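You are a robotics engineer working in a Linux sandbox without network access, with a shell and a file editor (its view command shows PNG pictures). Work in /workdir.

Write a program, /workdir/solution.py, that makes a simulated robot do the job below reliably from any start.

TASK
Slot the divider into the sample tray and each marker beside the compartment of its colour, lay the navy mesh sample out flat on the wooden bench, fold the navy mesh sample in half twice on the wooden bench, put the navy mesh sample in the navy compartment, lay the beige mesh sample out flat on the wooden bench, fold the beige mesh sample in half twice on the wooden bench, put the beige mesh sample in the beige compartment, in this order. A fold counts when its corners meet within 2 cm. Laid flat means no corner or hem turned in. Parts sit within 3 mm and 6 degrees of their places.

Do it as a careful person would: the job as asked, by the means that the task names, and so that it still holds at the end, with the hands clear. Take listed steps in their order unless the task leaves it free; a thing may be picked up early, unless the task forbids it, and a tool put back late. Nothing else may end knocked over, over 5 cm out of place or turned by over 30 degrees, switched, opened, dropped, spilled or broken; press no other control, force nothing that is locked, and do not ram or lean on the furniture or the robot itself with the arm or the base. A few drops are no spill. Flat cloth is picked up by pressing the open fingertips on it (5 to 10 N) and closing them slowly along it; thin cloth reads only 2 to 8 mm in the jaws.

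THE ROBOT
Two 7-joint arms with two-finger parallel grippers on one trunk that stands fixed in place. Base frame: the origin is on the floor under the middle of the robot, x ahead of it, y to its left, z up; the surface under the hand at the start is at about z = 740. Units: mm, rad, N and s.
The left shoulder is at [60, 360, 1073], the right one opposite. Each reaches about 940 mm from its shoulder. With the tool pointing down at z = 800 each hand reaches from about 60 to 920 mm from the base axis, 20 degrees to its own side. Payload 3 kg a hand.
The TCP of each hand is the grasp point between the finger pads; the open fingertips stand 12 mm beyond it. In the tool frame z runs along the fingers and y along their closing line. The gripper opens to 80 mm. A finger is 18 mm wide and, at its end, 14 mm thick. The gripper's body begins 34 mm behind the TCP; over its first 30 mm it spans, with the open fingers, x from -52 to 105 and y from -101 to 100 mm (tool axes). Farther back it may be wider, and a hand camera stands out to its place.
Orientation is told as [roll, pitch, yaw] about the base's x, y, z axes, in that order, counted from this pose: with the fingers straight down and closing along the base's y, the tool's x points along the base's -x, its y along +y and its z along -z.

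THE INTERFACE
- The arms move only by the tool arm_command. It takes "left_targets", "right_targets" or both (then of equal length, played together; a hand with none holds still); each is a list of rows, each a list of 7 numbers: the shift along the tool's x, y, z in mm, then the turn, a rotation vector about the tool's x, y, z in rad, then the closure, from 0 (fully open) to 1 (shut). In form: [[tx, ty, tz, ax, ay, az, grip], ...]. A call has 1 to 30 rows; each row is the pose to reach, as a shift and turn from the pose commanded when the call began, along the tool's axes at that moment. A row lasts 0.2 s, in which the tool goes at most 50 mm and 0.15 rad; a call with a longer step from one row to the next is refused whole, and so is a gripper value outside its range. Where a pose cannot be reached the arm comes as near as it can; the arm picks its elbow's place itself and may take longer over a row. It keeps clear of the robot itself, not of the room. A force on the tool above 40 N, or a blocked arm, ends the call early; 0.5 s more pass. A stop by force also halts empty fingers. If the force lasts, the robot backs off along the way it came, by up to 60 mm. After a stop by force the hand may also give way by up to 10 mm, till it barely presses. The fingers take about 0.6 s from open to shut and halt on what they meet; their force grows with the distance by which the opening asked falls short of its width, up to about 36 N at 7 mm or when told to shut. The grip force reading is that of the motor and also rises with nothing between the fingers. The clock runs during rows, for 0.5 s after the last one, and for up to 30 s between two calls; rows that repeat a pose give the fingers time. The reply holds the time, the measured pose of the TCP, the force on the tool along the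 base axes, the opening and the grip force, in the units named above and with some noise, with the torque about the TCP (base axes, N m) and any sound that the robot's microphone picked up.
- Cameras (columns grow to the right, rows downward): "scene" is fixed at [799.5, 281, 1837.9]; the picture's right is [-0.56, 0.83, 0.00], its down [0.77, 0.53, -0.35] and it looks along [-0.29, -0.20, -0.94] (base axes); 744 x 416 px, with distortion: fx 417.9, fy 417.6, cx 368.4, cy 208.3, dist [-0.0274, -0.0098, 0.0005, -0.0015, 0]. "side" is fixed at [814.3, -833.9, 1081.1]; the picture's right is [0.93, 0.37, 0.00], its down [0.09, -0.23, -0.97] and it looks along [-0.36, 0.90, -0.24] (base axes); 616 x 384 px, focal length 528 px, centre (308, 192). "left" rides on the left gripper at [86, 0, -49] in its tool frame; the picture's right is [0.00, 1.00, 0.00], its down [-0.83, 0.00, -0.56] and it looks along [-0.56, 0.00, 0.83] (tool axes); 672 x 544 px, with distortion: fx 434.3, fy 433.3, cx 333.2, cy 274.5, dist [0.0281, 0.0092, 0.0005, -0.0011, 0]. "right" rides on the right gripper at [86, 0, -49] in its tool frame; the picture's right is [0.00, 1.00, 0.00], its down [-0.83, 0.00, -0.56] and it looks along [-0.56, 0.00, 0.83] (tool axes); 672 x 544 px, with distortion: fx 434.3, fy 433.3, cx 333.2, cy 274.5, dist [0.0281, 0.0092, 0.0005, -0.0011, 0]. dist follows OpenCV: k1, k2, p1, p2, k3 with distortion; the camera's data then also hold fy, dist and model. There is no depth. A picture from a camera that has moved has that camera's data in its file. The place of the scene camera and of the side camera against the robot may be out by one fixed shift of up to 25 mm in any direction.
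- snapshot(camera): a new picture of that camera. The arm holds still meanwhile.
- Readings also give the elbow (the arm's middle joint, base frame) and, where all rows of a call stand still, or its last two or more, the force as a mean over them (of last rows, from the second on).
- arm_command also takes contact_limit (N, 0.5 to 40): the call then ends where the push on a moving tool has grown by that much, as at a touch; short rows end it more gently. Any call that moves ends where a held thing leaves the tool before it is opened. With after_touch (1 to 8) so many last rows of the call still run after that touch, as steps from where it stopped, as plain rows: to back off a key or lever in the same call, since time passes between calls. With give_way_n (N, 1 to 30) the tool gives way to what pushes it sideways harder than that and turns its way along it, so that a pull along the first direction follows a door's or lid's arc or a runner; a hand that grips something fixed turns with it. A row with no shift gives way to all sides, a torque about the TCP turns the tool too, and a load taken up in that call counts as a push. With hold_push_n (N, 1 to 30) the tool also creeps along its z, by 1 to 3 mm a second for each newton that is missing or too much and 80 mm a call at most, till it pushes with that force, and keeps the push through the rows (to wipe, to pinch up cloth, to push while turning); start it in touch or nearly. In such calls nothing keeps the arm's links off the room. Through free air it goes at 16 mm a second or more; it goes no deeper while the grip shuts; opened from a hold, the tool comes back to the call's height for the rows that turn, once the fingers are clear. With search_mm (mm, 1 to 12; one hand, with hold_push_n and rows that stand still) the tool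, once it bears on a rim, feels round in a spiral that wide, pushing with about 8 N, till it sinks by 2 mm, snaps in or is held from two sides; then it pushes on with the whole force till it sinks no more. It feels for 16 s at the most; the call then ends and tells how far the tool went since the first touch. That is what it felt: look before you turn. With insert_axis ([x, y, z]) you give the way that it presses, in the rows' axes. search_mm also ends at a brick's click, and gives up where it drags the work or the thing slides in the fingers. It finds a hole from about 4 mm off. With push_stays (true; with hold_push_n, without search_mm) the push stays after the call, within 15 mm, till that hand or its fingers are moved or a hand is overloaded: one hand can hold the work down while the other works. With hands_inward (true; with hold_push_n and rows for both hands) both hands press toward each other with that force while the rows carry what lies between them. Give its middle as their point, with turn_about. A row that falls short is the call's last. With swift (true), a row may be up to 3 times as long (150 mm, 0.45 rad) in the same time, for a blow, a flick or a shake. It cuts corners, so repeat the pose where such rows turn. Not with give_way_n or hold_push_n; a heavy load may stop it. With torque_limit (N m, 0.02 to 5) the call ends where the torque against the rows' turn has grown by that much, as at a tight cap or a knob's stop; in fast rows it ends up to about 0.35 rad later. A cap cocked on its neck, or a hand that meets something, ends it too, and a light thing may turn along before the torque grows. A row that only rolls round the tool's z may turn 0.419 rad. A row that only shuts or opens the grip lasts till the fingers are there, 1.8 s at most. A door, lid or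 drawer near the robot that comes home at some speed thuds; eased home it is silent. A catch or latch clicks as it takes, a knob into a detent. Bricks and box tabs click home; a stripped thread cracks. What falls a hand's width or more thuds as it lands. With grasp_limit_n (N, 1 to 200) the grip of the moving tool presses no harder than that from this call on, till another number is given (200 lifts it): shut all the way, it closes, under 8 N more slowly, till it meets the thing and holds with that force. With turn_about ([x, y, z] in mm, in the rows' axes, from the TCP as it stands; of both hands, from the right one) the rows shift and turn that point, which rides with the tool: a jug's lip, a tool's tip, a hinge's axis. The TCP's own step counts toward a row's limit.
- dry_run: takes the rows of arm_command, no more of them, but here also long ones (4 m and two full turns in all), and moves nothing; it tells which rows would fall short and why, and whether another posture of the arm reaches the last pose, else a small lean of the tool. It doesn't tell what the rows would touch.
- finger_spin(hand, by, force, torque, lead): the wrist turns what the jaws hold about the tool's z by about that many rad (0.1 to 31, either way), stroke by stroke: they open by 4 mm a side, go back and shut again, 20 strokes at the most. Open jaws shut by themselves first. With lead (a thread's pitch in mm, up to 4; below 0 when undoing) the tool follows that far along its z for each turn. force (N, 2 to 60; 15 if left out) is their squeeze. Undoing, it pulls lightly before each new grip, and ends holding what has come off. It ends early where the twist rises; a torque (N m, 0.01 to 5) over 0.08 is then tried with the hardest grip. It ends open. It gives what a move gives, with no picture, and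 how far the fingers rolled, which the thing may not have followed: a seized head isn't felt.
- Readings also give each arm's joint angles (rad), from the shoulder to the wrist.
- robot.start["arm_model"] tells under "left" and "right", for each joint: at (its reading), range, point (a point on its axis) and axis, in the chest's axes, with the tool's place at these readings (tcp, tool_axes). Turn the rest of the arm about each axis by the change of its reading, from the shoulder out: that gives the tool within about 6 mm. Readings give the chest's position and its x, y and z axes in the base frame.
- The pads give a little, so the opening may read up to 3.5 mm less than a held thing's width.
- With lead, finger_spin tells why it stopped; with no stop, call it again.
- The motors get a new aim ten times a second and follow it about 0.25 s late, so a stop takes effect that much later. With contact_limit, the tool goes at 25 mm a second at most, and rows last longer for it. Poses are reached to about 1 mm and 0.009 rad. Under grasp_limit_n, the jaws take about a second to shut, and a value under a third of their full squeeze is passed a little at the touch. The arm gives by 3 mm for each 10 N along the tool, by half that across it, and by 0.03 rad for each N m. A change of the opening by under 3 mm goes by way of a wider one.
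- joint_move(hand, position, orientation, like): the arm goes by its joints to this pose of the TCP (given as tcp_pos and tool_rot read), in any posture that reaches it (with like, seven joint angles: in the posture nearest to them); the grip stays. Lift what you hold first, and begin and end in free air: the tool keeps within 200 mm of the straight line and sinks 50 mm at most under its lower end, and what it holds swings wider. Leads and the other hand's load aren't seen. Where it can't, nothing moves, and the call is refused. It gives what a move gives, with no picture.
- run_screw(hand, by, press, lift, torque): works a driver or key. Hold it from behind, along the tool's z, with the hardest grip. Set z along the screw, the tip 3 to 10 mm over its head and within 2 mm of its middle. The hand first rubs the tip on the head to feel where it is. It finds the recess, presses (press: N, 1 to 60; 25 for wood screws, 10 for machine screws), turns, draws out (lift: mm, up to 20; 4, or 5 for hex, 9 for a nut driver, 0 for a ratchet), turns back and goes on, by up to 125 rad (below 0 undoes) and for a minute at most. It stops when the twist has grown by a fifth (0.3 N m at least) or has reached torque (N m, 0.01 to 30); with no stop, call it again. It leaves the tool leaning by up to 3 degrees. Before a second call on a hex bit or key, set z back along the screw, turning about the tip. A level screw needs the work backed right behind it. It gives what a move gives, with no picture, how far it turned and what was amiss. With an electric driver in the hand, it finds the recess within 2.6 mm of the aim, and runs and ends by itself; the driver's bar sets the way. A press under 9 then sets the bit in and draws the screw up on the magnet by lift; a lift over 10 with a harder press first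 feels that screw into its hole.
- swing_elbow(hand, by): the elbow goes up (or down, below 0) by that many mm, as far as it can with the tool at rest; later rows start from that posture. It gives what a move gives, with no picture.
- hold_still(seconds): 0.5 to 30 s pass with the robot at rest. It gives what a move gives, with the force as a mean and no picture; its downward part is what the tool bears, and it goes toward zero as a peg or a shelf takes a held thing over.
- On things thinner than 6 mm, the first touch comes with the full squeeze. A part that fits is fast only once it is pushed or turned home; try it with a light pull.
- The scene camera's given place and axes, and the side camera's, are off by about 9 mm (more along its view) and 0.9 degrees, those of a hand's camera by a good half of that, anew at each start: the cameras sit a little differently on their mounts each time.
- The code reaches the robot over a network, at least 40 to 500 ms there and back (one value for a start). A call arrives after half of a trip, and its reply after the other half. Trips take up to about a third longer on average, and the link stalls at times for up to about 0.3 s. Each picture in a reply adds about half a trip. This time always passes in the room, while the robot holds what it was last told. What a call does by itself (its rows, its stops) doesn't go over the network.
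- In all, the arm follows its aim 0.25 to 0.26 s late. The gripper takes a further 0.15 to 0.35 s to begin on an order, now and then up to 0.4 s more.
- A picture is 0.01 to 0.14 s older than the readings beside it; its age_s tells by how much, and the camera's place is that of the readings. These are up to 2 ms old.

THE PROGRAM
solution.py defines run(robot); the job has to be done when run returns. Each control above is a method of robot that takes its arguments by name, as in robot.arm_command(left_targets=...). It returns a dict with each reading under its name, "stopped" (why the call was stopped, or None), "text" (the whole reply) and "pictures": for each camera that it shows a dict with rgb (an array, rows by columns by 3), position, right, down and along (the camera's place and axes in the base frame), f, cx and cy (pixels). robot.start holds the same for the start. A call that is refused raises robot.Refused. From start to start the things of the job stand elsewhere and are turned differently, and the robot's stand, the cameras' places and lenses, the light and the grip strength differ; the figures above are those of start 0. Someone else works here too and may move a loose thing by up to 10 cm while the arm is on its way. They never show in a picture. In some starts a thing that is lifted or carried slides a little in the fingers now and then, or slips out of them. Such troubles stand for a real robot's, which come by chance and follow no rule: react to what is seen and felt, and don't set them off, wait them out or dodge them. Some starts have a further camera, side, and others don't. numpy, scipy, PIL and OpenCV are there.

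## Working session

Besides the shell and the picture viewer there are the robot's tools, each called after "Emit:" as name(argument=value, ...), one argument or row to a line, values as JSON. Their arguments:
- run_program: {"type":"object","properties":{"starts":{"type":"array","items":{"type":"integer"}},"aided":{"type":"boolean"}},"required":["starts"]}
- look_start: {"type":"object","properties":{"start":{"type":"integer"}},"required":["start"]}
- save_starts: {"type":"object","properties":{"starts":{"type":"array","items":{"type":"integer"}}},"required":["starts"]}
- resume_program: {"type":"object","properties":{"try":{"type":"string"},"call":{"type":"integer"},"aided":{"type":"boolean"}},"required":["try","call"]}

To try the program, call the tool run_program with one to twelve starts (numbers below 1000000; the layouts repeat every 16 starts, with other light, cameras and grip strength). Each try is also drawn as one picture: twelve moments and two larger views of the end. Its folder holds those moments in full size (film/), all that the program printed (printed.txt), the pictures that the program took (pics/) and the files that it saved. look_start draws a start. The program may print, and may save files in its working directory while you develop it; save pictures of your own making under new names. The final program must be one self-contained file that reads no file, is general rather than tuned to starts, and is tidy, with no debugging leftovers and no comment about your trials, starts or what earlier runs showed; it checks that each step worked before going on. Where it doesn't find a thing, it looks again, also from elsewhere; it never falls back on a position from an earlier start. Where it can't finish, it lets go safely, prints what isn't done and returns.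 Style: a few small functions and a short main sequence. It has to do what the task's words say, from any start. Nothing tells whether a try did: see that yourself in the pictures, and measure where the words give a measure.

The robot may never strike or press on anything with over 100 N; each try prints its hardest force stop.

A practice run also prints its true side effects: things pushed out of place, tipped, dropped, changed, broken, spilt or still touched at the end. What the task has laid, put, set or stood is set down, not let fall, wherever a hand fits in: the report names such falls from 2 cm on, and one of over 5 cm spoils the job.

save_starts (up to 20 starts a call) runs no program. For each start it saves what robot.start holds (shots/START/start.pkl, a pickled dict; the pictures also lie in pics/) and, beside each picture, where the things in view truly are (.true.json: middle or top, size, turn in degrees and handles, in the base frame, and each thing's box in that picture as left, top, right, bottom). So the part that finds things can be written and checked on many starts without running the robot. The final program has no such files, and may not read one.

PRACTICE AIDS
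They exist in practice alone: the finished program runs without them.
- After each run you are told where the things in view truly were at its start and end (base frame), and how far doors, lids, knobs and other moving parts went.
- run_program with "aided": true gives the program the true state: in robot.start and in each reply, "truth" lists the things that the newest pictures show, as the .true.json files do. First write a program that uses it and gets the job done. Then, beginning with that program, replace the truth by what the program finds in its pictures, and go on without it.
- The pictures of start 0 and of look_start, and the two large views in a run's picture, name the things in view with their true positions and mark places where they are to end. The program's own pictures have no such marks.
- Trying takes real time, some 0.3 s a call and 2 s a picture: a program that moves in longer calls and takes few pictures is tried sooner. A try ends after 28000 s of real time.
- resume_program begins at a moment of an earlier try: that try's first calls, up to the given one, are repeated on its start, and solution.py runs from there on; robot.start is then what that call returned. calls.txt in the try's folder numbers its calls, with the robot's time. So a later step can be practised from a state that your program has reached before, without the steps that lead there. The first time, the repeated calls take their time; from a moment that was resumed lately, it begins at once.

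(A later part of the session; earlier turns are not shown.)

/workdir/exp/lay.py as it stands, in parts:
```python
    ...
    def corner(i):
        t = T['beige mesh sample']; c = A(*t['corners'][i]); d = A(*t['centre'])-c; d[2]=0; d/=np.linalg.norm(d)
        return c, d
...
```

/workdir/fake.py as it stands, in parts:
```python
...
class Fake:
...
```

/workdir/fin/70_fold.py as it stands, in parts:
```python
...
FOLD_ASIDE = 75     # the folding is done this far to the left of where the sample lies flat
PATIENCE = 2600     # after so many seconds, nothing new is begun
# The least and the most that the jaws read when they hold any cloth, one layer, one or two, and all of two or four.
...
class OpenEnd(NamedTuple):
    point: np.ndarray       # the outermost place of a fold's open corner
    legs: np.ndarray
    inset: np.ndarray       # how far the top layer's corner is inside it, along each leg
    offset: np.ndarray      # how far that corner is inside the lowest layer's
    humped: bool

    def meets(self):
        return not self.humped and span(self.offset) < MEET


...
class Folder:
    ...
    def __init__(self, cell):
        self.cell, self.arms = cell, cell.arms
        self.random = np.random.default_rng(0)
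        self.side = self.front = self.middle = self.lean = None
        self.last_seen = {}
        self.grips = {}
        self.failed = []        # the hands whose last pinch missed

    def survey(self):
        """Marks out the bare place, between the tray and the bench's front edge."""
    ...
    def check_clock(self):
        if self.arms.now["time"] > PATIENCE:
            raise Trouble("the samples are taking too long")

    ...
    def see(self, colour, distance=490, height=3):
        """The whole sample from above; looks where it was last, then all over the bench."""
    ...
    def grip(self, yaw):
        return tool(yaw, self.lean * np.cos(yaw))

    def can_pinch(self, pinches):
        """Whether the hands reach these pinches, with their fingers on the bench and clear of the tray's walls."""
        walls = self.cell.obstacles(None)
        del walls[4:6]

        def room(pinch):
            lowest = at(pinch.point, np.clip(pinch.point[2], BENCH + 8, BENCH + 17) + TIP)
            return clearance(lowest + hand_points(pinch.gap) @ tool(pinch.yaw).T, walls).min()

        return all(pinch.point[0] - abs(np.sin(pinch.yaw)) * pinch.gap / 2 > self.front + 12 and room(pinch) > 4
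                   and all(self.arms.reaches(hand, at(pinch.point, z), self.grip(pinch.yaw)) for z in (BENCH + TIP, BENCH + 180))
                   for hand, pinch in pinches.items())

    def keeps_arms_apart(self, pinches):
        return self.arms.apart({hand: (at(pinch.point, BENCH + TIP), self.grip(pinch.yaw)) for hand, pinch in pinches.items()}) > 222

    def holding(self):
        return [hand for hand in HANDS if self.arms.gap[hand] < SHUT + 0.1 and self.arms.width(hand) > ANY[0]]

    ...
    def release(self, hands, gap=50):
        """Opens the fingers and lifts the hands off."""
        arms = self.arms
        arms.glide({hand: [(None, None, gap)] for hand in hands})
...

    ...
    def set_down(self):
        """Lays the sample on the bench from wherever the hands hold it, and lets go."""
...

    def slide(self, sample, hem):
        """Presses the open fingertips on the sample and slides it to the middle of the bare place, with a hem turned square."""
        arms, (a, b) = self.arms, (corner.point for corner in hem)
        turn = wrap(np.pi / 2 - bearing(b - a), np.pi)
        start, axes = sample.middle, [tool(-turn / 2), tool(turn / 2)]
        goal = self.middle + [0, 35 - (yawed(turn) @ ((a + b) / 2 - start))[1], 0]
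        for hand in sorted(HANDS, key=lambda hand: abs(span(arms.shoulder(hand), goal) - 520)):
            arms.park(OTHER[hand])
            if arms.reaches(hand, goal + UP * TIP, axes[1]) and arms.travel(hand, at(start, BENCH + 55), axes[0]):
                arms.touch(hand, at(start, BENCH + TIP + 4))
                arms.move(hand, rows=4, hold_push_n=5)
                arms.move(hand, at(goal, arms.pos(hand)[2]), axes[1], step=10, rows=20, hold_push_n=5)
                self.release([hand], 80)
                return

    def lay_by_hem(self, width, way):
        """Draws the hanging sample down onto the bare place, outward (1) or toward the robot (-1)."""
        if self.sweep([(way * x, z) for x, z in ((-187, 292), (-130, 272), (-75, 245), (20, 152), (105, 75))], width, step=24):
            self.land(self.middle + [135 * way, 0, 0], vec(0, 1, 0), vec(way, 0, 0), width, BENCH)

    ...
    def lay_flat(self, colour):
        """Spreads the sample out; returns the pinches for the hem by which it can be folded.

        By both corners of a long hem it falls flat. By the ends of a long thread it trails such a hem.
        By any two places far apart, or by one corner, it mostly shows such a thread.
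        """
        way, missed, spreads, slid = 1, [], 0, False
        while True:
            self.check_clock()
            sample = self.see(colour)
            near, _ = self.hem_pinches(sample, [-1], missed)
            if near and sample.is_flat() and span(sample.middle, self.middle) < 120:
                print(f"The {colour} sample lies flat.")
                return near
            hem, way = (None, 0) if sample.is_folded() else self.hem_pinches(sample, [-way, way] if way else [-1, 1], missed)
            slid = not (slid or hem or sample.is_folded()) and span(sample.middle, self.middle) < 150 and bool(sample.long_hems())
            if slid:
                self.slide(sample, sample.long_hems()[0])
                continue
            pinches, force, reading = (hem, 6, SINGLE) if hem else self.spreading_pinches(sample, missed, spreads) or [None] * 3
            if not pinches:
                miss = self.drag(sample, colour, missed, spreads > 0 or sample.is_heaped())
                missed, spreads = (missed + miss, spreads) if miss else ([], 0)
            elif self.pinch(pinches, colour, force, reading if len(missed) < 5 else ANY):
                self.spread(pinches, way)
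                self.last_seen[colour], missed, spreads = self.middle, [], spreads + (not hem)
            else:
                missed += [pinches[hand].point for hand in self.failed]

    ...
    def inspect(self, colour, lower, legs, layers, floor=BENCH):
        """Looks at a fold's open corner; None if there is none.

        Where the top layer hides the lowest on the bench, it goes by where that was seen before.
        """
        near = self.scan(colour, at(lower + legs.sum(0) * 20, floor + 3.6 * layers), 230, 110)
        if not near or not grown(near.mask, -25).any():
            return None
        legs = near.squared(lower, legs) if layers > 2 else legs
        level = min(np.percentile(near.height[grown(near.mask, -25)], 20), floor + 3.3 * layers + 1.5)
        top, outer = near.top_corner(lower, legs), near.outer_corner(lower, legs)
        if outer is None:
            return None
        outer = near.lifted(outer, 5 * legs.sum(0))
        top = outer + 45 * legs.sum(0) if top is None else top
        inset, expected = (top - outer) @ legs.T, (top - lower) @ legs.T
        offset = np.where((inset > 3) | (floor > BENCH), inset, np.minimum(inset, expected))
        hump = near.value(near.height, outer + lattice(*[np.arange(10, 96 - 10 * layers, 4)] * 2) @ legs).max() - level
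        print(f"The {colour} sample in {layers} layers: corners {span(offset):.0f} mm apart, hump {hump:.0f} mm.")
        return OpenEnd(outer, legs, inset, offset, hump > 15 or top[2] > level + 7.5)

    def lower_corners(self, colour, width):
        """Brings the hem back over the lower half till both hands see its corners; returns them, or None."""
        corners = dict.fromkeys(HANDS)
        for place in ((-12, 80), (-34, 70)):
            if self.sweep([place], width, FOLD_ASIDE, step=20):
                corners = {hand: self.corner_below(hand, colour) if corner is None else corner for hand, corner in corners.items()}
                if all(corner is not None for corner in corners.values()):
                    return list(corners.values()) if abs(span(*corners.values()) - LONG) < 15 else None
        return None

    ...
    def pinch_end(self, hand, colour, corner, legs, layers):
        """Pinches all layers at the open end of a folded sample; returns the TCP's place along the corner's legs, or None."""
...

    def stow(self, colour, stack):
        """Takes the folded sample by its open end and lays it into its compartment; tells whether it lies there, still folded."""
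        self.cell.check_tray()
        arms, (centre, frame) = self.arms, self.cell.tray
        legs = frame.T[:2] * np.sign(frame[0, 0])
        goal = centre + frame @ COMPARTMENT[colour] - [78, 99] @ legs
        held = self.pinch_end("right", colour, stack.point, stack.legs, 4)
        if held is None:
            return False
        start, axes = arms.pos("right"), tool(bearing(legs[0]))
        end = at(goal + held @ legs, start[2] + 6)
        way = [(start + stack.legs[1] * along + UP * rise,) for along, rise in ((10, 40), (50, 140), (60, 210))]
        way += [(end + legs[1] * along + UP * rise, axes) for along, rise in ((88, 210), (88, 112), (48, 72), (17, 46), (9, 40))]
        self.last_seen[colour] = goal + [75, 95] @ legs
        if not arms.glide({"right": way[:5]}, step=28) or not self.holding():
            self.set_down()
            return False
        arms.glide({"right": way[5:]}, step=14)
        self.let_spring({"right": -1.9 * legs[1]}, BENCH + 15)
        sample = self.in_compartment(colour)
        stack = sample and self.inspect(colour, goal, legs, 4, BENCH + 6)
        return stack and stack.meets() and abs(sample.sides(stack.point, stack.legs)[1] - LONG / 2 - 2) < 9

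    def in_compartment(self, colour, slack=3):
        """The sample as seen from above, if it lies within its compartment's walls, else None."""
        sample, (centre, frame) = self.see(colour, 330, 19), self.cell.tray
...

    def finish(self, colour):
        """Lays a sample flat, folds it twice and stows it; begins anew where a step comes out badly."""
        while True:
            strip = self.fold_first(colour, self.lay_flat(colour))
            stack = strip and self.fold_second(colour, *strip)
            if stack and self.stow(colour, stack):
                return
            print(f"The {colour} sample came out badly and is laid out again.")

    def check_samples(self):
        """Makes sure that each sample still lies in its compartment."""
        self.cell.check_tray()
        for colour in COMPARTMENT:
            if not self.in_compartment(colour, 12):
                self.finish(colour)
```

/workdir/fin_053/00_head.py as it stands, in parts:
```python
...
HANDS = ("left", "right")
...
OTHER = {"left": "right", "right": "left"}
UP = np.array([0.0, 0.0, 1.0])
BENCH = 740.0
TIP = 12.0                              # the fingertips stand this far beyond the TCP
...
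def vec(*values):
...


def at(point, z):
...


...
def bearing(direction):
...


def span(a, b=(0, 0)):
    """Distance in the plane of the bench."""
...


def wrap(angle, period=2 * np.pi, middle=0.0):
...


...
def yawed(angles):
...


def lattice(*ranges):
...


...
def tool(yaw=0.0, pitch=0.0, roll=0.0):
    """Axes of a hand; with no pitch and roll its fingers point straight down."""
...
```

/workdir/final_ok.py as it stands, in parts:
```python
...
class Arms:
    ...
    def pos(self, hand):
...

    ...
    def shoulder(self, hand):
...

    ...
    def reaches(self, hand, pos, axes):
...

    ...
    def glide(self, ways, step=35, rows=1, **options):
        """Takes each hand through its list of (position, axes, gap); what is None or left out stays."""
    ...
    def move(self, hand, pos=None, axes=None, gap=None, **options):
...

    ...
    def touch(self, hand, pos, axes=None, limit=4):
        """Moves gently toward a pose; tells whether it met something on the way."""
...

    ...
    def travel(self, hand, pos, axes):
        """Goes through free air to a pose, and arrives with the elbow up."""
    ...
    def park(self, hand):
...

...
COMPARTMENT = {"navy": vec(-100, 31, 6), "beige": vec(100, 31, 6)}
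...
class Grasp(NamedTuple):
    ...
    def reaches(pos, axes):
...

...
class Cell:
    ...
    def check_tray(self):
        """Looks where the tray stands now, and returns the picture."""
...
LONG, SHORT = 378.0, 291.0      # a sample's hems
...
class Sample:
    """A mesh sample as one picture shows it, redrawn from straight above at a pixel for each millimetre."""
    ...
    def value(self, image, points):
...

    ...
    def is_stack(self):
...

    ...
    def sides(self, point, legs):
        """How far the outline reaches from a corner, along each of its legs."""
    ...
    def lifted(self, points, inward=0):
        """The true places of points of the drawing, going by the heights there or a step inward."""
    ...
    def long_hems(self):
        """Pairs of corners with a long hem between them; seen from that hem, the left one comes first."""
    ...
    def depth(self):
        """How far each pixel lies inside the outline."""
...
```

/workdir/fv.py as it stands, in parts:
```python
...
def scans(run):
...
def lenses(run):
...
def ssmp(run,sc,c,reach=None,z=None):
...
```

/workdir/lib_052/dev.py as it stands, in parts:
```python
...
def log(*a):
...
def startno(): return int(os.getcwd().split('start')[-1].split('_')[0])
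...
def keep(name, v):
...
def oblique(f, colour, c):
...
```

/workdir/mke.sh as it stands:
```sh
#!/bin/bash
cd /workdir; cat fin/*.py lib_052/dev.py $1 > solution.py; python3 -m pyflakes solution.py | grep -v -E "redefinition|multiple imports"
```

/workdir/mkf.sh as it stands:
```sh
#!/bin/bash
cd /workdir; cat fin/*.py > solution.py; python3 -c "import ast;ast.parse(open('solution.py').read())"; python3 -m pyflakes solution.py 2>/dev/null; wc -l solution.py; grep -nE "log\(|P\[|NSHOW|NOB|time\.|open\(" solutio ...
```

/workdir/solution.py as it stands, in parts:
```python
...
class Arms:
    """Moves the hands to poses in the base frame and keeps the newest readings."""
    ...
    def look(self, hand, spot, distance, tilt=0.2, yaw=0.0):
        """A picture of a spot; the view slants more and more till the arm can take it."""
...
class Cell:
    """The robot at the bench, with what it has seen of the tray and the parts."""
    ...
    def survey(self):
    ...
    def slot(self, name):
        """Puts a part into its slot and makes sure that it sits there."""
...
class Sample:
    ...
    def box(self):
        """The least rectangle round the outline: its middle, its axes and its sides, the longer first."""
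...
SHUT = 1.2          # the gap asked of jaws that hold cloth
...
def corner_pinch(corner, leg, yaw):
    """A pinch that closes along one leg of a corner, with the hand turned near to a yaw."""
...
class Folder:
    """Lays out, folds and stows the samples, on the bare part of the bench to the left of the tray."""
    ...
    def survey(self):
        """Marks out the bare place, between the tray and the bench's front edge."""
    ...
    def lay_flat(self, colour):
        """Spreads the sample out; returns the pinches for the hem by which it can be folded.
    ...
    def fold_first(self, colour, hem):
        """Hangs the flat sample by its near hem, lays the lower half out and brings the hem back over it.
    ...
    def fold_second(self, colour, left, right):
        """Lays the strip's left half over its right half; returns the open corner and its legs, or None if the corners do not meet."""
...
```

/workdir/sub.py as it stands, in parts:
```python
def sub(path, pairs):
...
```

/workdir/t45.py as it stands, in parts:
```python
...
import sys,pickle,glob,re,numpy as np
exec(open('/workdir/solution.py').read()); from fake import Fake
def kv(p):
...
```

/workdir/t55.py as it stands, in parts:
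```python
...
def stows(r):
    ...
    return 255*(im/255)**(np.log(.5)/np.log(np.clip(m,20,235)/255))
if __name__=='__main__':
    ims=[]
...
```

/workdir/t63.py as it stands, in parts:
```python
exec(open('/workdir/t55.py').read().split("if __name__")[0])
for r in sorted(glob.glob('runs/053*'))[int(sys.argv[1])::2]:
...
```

```bash
cd /workdir; cp -r fin fin_054; cat > e1.py <<'E'
from sub import sub
F='fin/70_fold.py'
sub(F,[
('    humped: bool\n',None,"    hump: float             # how high the cloth bulges near it; a raised corner, as over a tucked one, counts double\n"),
('return not self.humped and span',None,'return self.hump < 15 and span'),
("        self.failed = []        # the hands whose last pinch missed\n",None,"        self.failed = []        # the hands whose last pinch missed\n        self.keep_off = []      # the outline of the sample that is waiting for its turn\n"),
("        return all(pinch.point[0] - abs(np.sin","    def keeps_arms_apart",
'''        return all(pinch.point[0] - abs(np.sin(pinch.yaw)) * pinch.gap / 2 > self.front + 12 and room(pinch) > 4
                   and all(span(pinch.point, spot) > 45 for spot in self.keep_off)
                   and all(self.arms.reaches(hand, at(pinch.point, z), self.grip(pinch.yaw)) for z in (BENCH + TIP, BENCH + 180))
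                   for hand, pinch in pinches.items())

'''),
("clear of the tray's walls.",None,"clear of the tray and the other sample."),
('    def slide(self, sample, hem):','    def lay_by_hem',
'''    def slide(self, hands, start, way, gap=10, turn=0.0):
        """Presses the fingertips of one of these hands on a sample and slides it through some places, turning it on the way."""
        arms, axes = self.arms, [tool(-turn / 2), tool(turn / 2)]
        for hand in sorted(hands, key=lambda hand: abs(span(arms.shoulder(hand), way[-1]) - 520)):
            arms.park(OTHER[hand])
            if arms.reaches(hand, at(way[-1], start[2] + TIP), axes[1]) and arms.travel(hand, start + UP * 65, axes[0]):
                arms.move(hand, gap=gap)
                arms.touch(hand, start + UP * TIP)
                arms.move(hand, rows=4, hold_push_n=4.5)
                way = [(at(place, arms.pos(hand)[2]), axes[1]) for place in way]
                arms.glide({hand: way}, step=10, rows=20 if turn else 8, hold_push_n=4.5)
                self.release([hand], gap)
                return

    def square_up(self, sample, hem):
        """Slides the sample to the middle of the bare place, with a hem turned square."""
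        a, b = (corner.point for corner in hem)
        turn = wrap(np.pi / 2 - bearing(b - a), np.pi)
        goal = self.middle + [0, 35 - (yawed(turn) @ ((a + b) / 2 - sample.middle))[1], 0]
        self.slide(HANDS, at(sample.middle, BENCH + 4), [goal], 80, turn)

    def stray_beige(self, navy):
        """Notes where the beige sample lies beside the navy one; returns a spot on it if it has got onto the bare place."""
        beige = Sample(navy.views, "beige", navy.middle)
        if beige.area < 4000:
            return None
        self.keep_off = beige.outline[::10]
        x, y, _ = beige.middle - self.middle
        strayed = span(navy.middle, self.middle) < 200 and y > -200 and min(x, y) < 100 and beige.depth.max() > 22
        return beige.origin + [*ndimage.maximum_position(beige.depth), 1] if strayed else None

'''),
('        way, missed, spreads, slid = 1, [], 0, False\n','            near, _ = self.hem',
'''        way, missed, spreads, slid = 1, [], 0, False
        while True:
            self.check_clock()
            sample, self.keep_off = self.see(colour), []
            stray = self.stray_beige(sample) if colour == "navy" else None
            if stray is not None and not slid:
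                slid = True
                self.slide(["left"], stray, lattice([self.front + 210, min(self.front + 500, 800)], [self.side + 390], [BENCH]))
                continue
'''),
('self.slide(sample, sample.long_hems()[0])',None,'self.square_up(sample, sample.long_hems()[0])'),
('        hump = near.value(near.height, outer','    def lower_corners',
'''        crest = near.value(near.height, outer + lattice(*[np.arange(10, 96 - 10 * layers, 4)] * 2) @ legs).max()
        hump = max(crest - level, 2 * (top[2] - level))
        print(f"The {colour} sample in {layers} layers: corners {span(offset):.0f} mm apart, hump {hump:.0f} mm.")
        return OpenEnd(outer, legs, inset, offset, hump)

'''),
('    def stow(self','    def finish',
'''    # ------------------------------------------------------------ stowing

    def compartment(self, colour):
        """The middle of a compartment's floor, and the tray's axes that point outward and to the left."""
        centre, frame = self.cell.tray
        return centre + frame @ COMPARTMENT[colour], frame.T[:2] * np.sign(frame[0, 0])

    def stow(self, colour, stack):
        """Takes the folded sample by its open end and lays it into its compartment, that end at the right wall; tells whether it did."""
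        self.cell.check_tray()
        arms, (home, legs) = self.arms, self.compartment(colour)
        held = self.pinch_end("right", colour, stack.point, stack.legs, 4)
        if held is None:
            return False
        start, axes = arms.pos("right"), tool(bearing(legs[0]))
        end = at(home + (held - LANDING) @ legs, start[2] + 6)
        way = [(start + stack.legs[1] * along + UP * rise,) for along, rise in ((10, 40), (50, 140), (60, 210))]
        way += [(end + legs[1] * along + UP * rise, axes) for along, rise in ((88, 210), (88, 112), (48, 72), (17, 46), (9, 40))]
        self.last_seen[colour] = home
        if not arms.glide({"right": way[:5]}, step=28) or not self.holding():
            self.set_down()
            return False
        arms.glide({"right": way[5:]}, step=14)
        self.release(["right"], 76)
        return True

    def see_stowed(self, colour):
        """The sample from above, and its outline from the middle of its compartment."""
        sample, (home, legs) = self.see(colour, 330, 19), self.compartment(colour)
        return sample, (sample.lifted(sample.outline[::5]) - home) @ legs.T

    def smooth_out(self, colour):
        """Draws the stowed sample by its closed end to the left wall, which pulls out what is left of the pinch.

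        While a hump stays, it draws the sample back by its open corner and does so again. Tells whether it then lies well.
        """
        home, legs = self.compartment(colour)
        top = home + UP * 12
        for allowed in (9, 11, 15):
            sample, rim = self.see_stowed(colour)
            if not sample.is_stack() or abs(rim).max() > 160:
                break
            start = top + [rim[:, 0].mean(), rim[:, 1].max() - 72] @ legs
            self.slide(["right"], start, [top + [3, WALLS[1] - 76] @ legs])
            sample, rim = self.see_stowed(colour)
            end = self.inspect(colour, home + rim[rim.sum(1).argmin()] @ legs, legs, 4, home[2])
            if not end or (abs(rim) > WALLS + 8).any():
                break
            if end.hump < allowed and abs(sample.sides(end.point, end.legs)[1] - LONG / 2 - 3) < 10:
                return end.meets()
            start = at(end.point + [32, 32] @ end.legs, top[2])
            self.slide(["right"], start, [start - legs[1] * (WALLS[1] - 5 + rim[:, 1].min())])
        return False

'''),
('            if stack and self.stow(colour, stack):',None,'            if stack and self.stow(colour, stack) and self.smooth_out(colour):'),
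('            if not self.in_compartment(colour, 12):',None,'            if (abs(self.see_stowed(colour)[1]) > WALLS + 12).any():'),
('PATIENCE = 2600 ',None,"WALLS = vec(97, 117)    # how far a compartment's walls are from its middle\nLANDING = vec(76, 138)  # a stack is laid in as if its open corner went so far from that middle\nPATIENCE = 2600 "),
])
E
python3 e1.py; ./mkf.sh; cat fin/00_head.py | sed -n 15,85p
cat > t64.py <<'E'
exec(open('/workdir/fv.py').read())
for r in sorted(glob.glob('runs/053*'))[int(sys.argv[1])::2]:
    L,tray=lenses(r); rim=tray[0]+lattice([-205,205],[-155,155],[0])@tray[1].T; side=rim[:,1].max()+218
    S=[s for s in scans(r) if s['h']>400]; front=S[0]['pos'][0]+490*np.sin(.12)-177; mid=vec(front+207,side,740); out=[]
    for s in (S[:3] if r[-3:]!='505' else S[9:17]):
        n=ssmp(r,s,'navy')
        if n.area<2000: continue
        b=Sample(n.views,'beige',n.middle)
        out.append((s['n'],int(b.area),*((b.middle-mid)[:2].round().astype(int).tolist()+[int(b.depth.max()),int(np.linalg.norm(n.outline[::10,None]-b.outline[::10],axis=2).min())] if b.area else ())))
    print(r[-3:],round(front),round(side),out)
E
head -5 kv.py; (OMP_NUM_THREADS=1 python3 t64.py 0 > /tmp/a0 & OMP_NUM_THREADS=1 python3 t64.py 1 > /tmp/a1; wait); cat /tmp/a0 /tmp/a1
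```

```text
1986 solution.py
SIDE = {"left": 1, "right": -1}
OTHER = {"left": "right", "right": "left"}
UP = np.array([0.0, 0.0, 1.0])
BENCH = 740.0
TIP = 12.0                              # the fingertips stand this far beyond the TCP
LENS = np.array([86.0, 0.0, -49.0])     # a hand's camera in its tool frame
LENS_PITCH = 0.594                      # the camera looks this far ahead of the fingers


class Trouble(Exception):
    """A step cannot be done."""


# ---------------------------------------------------------------- geometry

def vec(*values):
    return np.array(values, float)


def at(point, z):
    return vec(point[0], point[1], z)


def heading(angle):
    return np.stack([np.cos(angle), np.sin(angle), np.zeros_like(angle)], -1)


def bearing(direction):
    return np.arctan2(direction[1], direction[0])


def span(a, b=(0, 0)):
    """Distance in the plane of the bench."""
    return np.hypot(a[0] - b[0], a[1] - b[1])


def wrap(angle, period=2 * np.pi, middle=0.0):
    return (angle - middle + period / 2) % period - period / 2 + middle


def spin(rotation_vector):
    return cv2.Rodrigues(np.array(rotation_vector, float))[0]


def turn_of(matrix):
    return Rotation.from_matrix(matrix).as_rotvec()


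def yawed(angles):
    return Rotation.from_rotvec(np.multiply.outer(angles, UP)).as_matrix()


def lattice(*ranges):
    return np.stack(np.meshgrid(*ranges, indexing="ij"), -1).reshape(-1, len(ranges))


def grid(centre, reach, step):
    steps = np.arange(-reach, reach + step / 2, step)
    return centre + lattice(steps, steps, [0])


def combine(centres, axes):
    """Every centre with every set of axes."""
    return np.repeat(centres, len(axes), 0), np.tile(axes, (len(centres), 1, 1))


def tool(yaw=0.0, pitch=0.0, roll=0.0):
    """Axes of a hand; with no pitch and roll its fingers point straight down."""
    return Rotation.from_euler("xyz", [roll, pitch, yaw]).as_matrix() * [-1, 1, -1]


exec(open('/workdir/sv.py').read())
def kv(p):
    v=pickle.load(open(p,'rb')); K=v['inner']
    return View(dict(rgb=v['rgb'],position=v['place'],right=v['frame'][:,0],down=v['frame'][:,1],along=v['frame'][:,2],f=K[0,0],fy=K[1,1],cx=K[0,2],cy=K[1,2]),v['lens'])
import re, os
500 314 24 [(176, 17424, 165, 373, 39, 65), (203, 16698, 185, 280, 48, 16), (219, 24792, 207, 277, 72, 21)]
502 265 -176 [(179, 11820, 184, 351, 25, 89), (205, 12820, 200, 285, 41, 30), (230, 22898, 232, 279, 71, 34)]
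504 314 -26 [(205, 15460, 170, 343, 45, 65), (231, 16512, 182, 308, 52, 3), (255, 29802, 219, 304, 84, 4)]
506 265 23 [(182, 21566, 148, 356, 48, 49), (208, 17187, 169, 307, 58, 1), (238, 16903, 160, 265, 66, 23)]
508 362 24 [(178, 8117, 169, 391, 20, 92), (204, 9939, 185, 330, 35, 4), (234, 5148, 192, 285, 32, 79)]
510 313 -28 [(176, 20962, 156, 334, 44, 51), (202, 17404, 175, 289, 53, 1), (232, 14503, 174, 256, 55, 24)]
501 264 24 [(177, 20492, 159, 346, 45, 59), (204, 17332, 176, 298, 55, 1), (229, 15380, 177, 282, 53, 2)]
503 313 -26 [(178, 22013, 151, 379, 48, 61), (205, 16590, 176, 310, 60, 2), (230, 15621, 176, 300, 57, 13)]
505 313 -25 [(352, 16506, 172, 280, 62, 40), (377, 21900, 170, 311, 63, 0), (396, 36924, 198, 309, 78, 0), (415, 6928, 73, 124, 26, 1), (431, 6786, 74, 124, 26, 1), (456, 27119, -85, 198, 66, 1), (480, 17348, -119, 171, 42, 1), (518, 5791, 35, 229, 22, 1)]
507 314 -27 [(182, 21042, 158, 371, 55, 66), (209, 13479, 185, 304, 49, 13), (237, 8693, 193, 280, 51, 62)]
509 314 -25 [(183, 21136, 163, 375, 46, 71), (209, 16520, 184, 303, 55, 17), (234, 27341, 215, 302, 85, 24)]
511 315 -27 [(177, 16349, 172, 378, 34, 82), (202, 13569, 190, 303, 47, 22), (228, 9558, 197, 277, 48, 69)]
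```

```bash
cd /workdir; cat > e2.py <<'E'
from sub import sub
F='fin/70_fold.py'
sub(F,[
('spot) > 45 for spot in self.keep_off',None,'spot) > 30 for spot in self.keep_off'),
('beige.depth.max() > 22',None,'beige.depth.max() > 18'),
('        top = home + UP * 12\n','    def finish',
'''        top, end = home + UP * 12, None
        sample, rim = self.see_stowed(colour)
        for allowed in (9, 12, 15):
            if end:
                start = at(end.point + [32, 32] @ end.legs, top[2])
                self.slide(["right"], start, [start - legs[1] * (WALLS[1] - 5 + rim[:, 1].min())])
                sample, rim = self.see_stowed(colour)
            if not sample.is_stack() or abs(rim).max() > 160:
                break
            self.slide(["right"], top + [rim[:, 0].mean(), rim[:, 1].max() - 72] @ legs, [top + [3, WALLS[1] - 77] @ legs])
            sample, rim = self.see_stowed(colour)
            end = self.inspect(colour, home + rim[rim.sum(1).argmin()] @ legs, legs, 4, home[2])
            if not end or (abs(rim) > WALLS + 8).any():
                break
            if end.hump < allowed and abs(sample.sides(end.point, end.legs)[1] - LONG / 2 - 3) < 10:
                return end.meets()
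        return False

'''),
])
E
python3 e2.py; ./mkf.sh
python3 - <<'E'
import glob,re,collections
R=collections.defaultdict(list)
for f in sorted(glob.glob('/workdir/runs/0[45]*/log.txt')):
    m=re.findall(r'#\d+ \S+ (\d+)s t=(\d+)',open(f).read())
    if len(m)>10: R[f.split('/')[3][:3]].append(round(sum(int(a) for a,b in m[1:])/(int(m[-1][1])-int(m[0][1])),1))
for k,v in R.items(): print(k,v)
E
grep -h -E "RIGID|STRIP" runs/054_start5{08,11,43,24,33,17,27,40,01}/log.txt | tr '\n' ' '
```

```text
1987 solution.py
040 [2.1]
041 [2.5]
043 [2.8]
044 [2.6]
045 [2.0, 2.0, 2.1, 1.7, 1.9, 1.1, 2.0, 1.9, 2.1, 2.1, 1.9, 2.0]
046 [2.3, 2.1, 2.1, 2.2, 2.1, 2.3, 2.2, 2.2, 2.2, 2.1, 2.3, 1.9]
047 [2.0]
048 [2.1, 2.8, 2.6, 2.2, 2.2, 2.2, 2.2, 2.5, 2.4, 2.3, 2.1, 2.4]
049 [2.2]
050 [1.4]
051 [1.4, 1.6, 1.7, 1.7, 1.6, 1.7, 1.7, 1.5, 1.7, 1.6, 1.6, 1.5]
052 [1.8, 1.6, 1.5, 1.7, 1.6, 1.7, 1.8, 1.7, 1.9, 1.6, 1.6, 1.6]
054 [2.6, 2.2, 2.2, 2.2, 2.7, 2.8, 3.1, 2.8, 2.4, 2.8, 2.7, 2.6]
RIGID 41.034 STRIP True RIGID 42.949 STRIP True RIGID 42.845 STRIP True STRIP True RIGID 46.448 STRIP True RIGID 48.181 STRIP True RIGID 42.966 STRIP True RIGID 41.483 STRIP True RIGID 47.358 RIGID 45.842 STRIP True 
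```

```bash
cd /workdir; cat > exp/j1.py <<'E'
@guarded
def run(robot):
    import builtins; global LIMIT, print; LIMIT = 1080; print = lambda *a, **k: builtins.print(*a, **k) if k else log('SH', *a)
    k = startno(); colour = 'navy'
    cell = Cell(robot); cell.survey()
    if k in (508, 524, 556, 511, 543): cell.slot('navy')
    f = Folder(cell); f.survey(); see, pe = f.see_stowed, f.pinch_end; N = [0]; low = [0]
    def see_stowed(c):
        s, rim = see(c); home, legs = f.compartment(c); N[0] += 1
        prof = s.value(s.height, home - legs[0] * 30 + np.outer(np.arange(-120, 110, 15), legs[1])) - 746
        log('SH see', N[0], 'x', rim[:, 0].min().round(), rim[:, 0].max().round(), 'y', rim[:, 1].min().round(), rim[:, 1].max().round(),
            round(np.degrees(wrap(bearing(s.box()[2]) - bearing(legs[0]), np.pi / 2))), s.is_stack(), prof.round().astype(int))
        keep('top%02d' % N[0], s.views[0]); return s, rim
    def pinch_end(*a):
        held = pe(*a)
        if low[0]: f.arms.now['right_tcp_pos'] = list(f.arms.pos('right') - UP * 6)
        return held
    f.see_stowed, f.pinch_end = see_stowed, pinch_end
    ins = f.inspect; last = [None]
    def inspect(*a): last[0] = ins(*a); return last[0]
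    f.inspect = inspect
    while True:
        low[0] = 0
        strip = f.fold_first(colour, f.lay_flat(colour))
        stack = strip and f.fold_second(colour, *strip); log('SH STACK', stack and stack.inset.round(), round(time.time() - robot.t0))
        while stack and f.stow(colour, stack):
            ok = f.smooth_out(colour); stack = last[0]; log('SH RESULT', ok, stack and stack.inset.round(), round(time.time() - robot.t0)); low[0] = 1
            if not stack or stack.point[1] > f.side - 250: return
            oblique(f, colour, stack.point)
E
cat > t65.py <<'E'
exec(open('/workdir/t55.py').read().split("if __name")[0])
exec(open('/workdir/solution.py').read()); from fake import Fake
for r,k in (('runs/053_start506',0),('runs/053_start504',0)):
    L,tray=lenses(r); a,b,c,col=stows(r)[k]
    def scan(s,hand,spot,distance,tilt=.12,yaw=0):
        s.look(hand,spot,distance,tilt,yaw); sc=b if distance>300 else c; print(' scan',distance); return [pv(f,L[sc['hand']]) for f in sc['files']]
    Arms.scan=scan; rb=Fake(globals(),3,0); cell=Cell(rb); cell.tray=tray; Cell.check_tray=lambda s:None; Folder.find_front=lambda s,b:265+50*(r[-1]=='4')
    f=Folder(cell); f.survey(); f.pinch_end=lambda *a:(f.arms.travel('right',vec(450,-20,762),tool()),f.arms.move('right',gap=SHUT),vec(73,80))[-1]; rb.width=16
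    sl=f.slide; f.slide=lambda h,s,w,*a:(print('slide',s.round(),np.round(w)),sl(h,s,w,*a),print(f.arms.pos(h[0])))
    print(f.stow(col,OpenEnd(vec(400,-100,750),np.eye(3)[:2],0,0,0)),f.compartment(col)[0]); print(f.smooth_out(col),rb.bad)
r='runs/053_start505'; S={s['n']:s for s in scans(r)}; cell.tray=lenses(r)[1]; f.survey()
for n in (396,456):
    s=ssmp(r,S[n],'navy'); st=f.stray_beige(s); print(n,st,len(f.keep_off),[round(min(span(corner_pinch(c,l,0).point,p) for p in f.keep_off)) for c in s.corners for l in (0,1)])
f.slide(["left"], st, lattice([f.front + 210, min(f.front + 500, 800)], [f.side + 390], [BENCH]))
E
./mkf.sh; python3 t65.py; ./mke.sh exp/j1.py
```

```text
1987 solution.py
True [ 453.92817588 -319.75127668  746.        ]
 scan 330
slide [ 453. -294.  758.] [[ 457. -280.  758.]]
[ 456.7909276  -279.74121979  940.        ]
 scan 330
 scan 230
The navy sample in 4 layers: corners 8 mm apart, hump 3 mm.
True []
True [ 503.59321246 -369.42476191  746.        ]
 scan 330
slide [ 503. -367.  758.] [[ 506. -329.  758.]]
[ 506.37513975 -329.40900401  940.        ]
 scan 330
 scan 230
The navy sample in 4 layers: corners 5 mm apart, hump 35 mm.
slide [ 458. -428.  758.] [[ 458. -433.  758.]]
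[ 457.68456661 -433.1642095   940.        ]
 scan 330
slide [ 503. -366.  758.] [[ 506. -329.  758.]]
[ 506.37513975 -329.40900401  940.        ]
 scan 330
 scan 230
The navy sample in 4 layers: corners 5 mm apart, hump 35 mm.
slide [ 458. -428.  758.] [[ 458. -433.  758.]]
[ 457.76351571 -433.1421162   940.        ]
 scan 330
slide [ 503. -366.  758.] [[ 506. -329.  758.]]
[ 506.37513975 -329.40900401  940.        ]
 scan 330
 scan 230
The navy sample in 4 layers: corners 5 mm apart, hump 35 mm.
False []
396 None 98 [280, 265, 34, 16]
456 [438.96017432 193.13673058 744.        ] 83 [317, 299]
slide [439. 193. 744.] [[475. 365. 740.]
 [765. 365. 740.]]
[765.         364.61029621 926.        ]
python3.13: No module named pyflakes
```

```bash
cd /workdir; sed -i 's/spot) > 30 for spot in self.keep_off/spot) > 37 for spot in self.keep_off/' fin/70_fold.py; cat fin/*.py lib_052/dev.py exp/j1.py > solution.py; python3 -m py_compile solution.py
```

```text
(no output)
```

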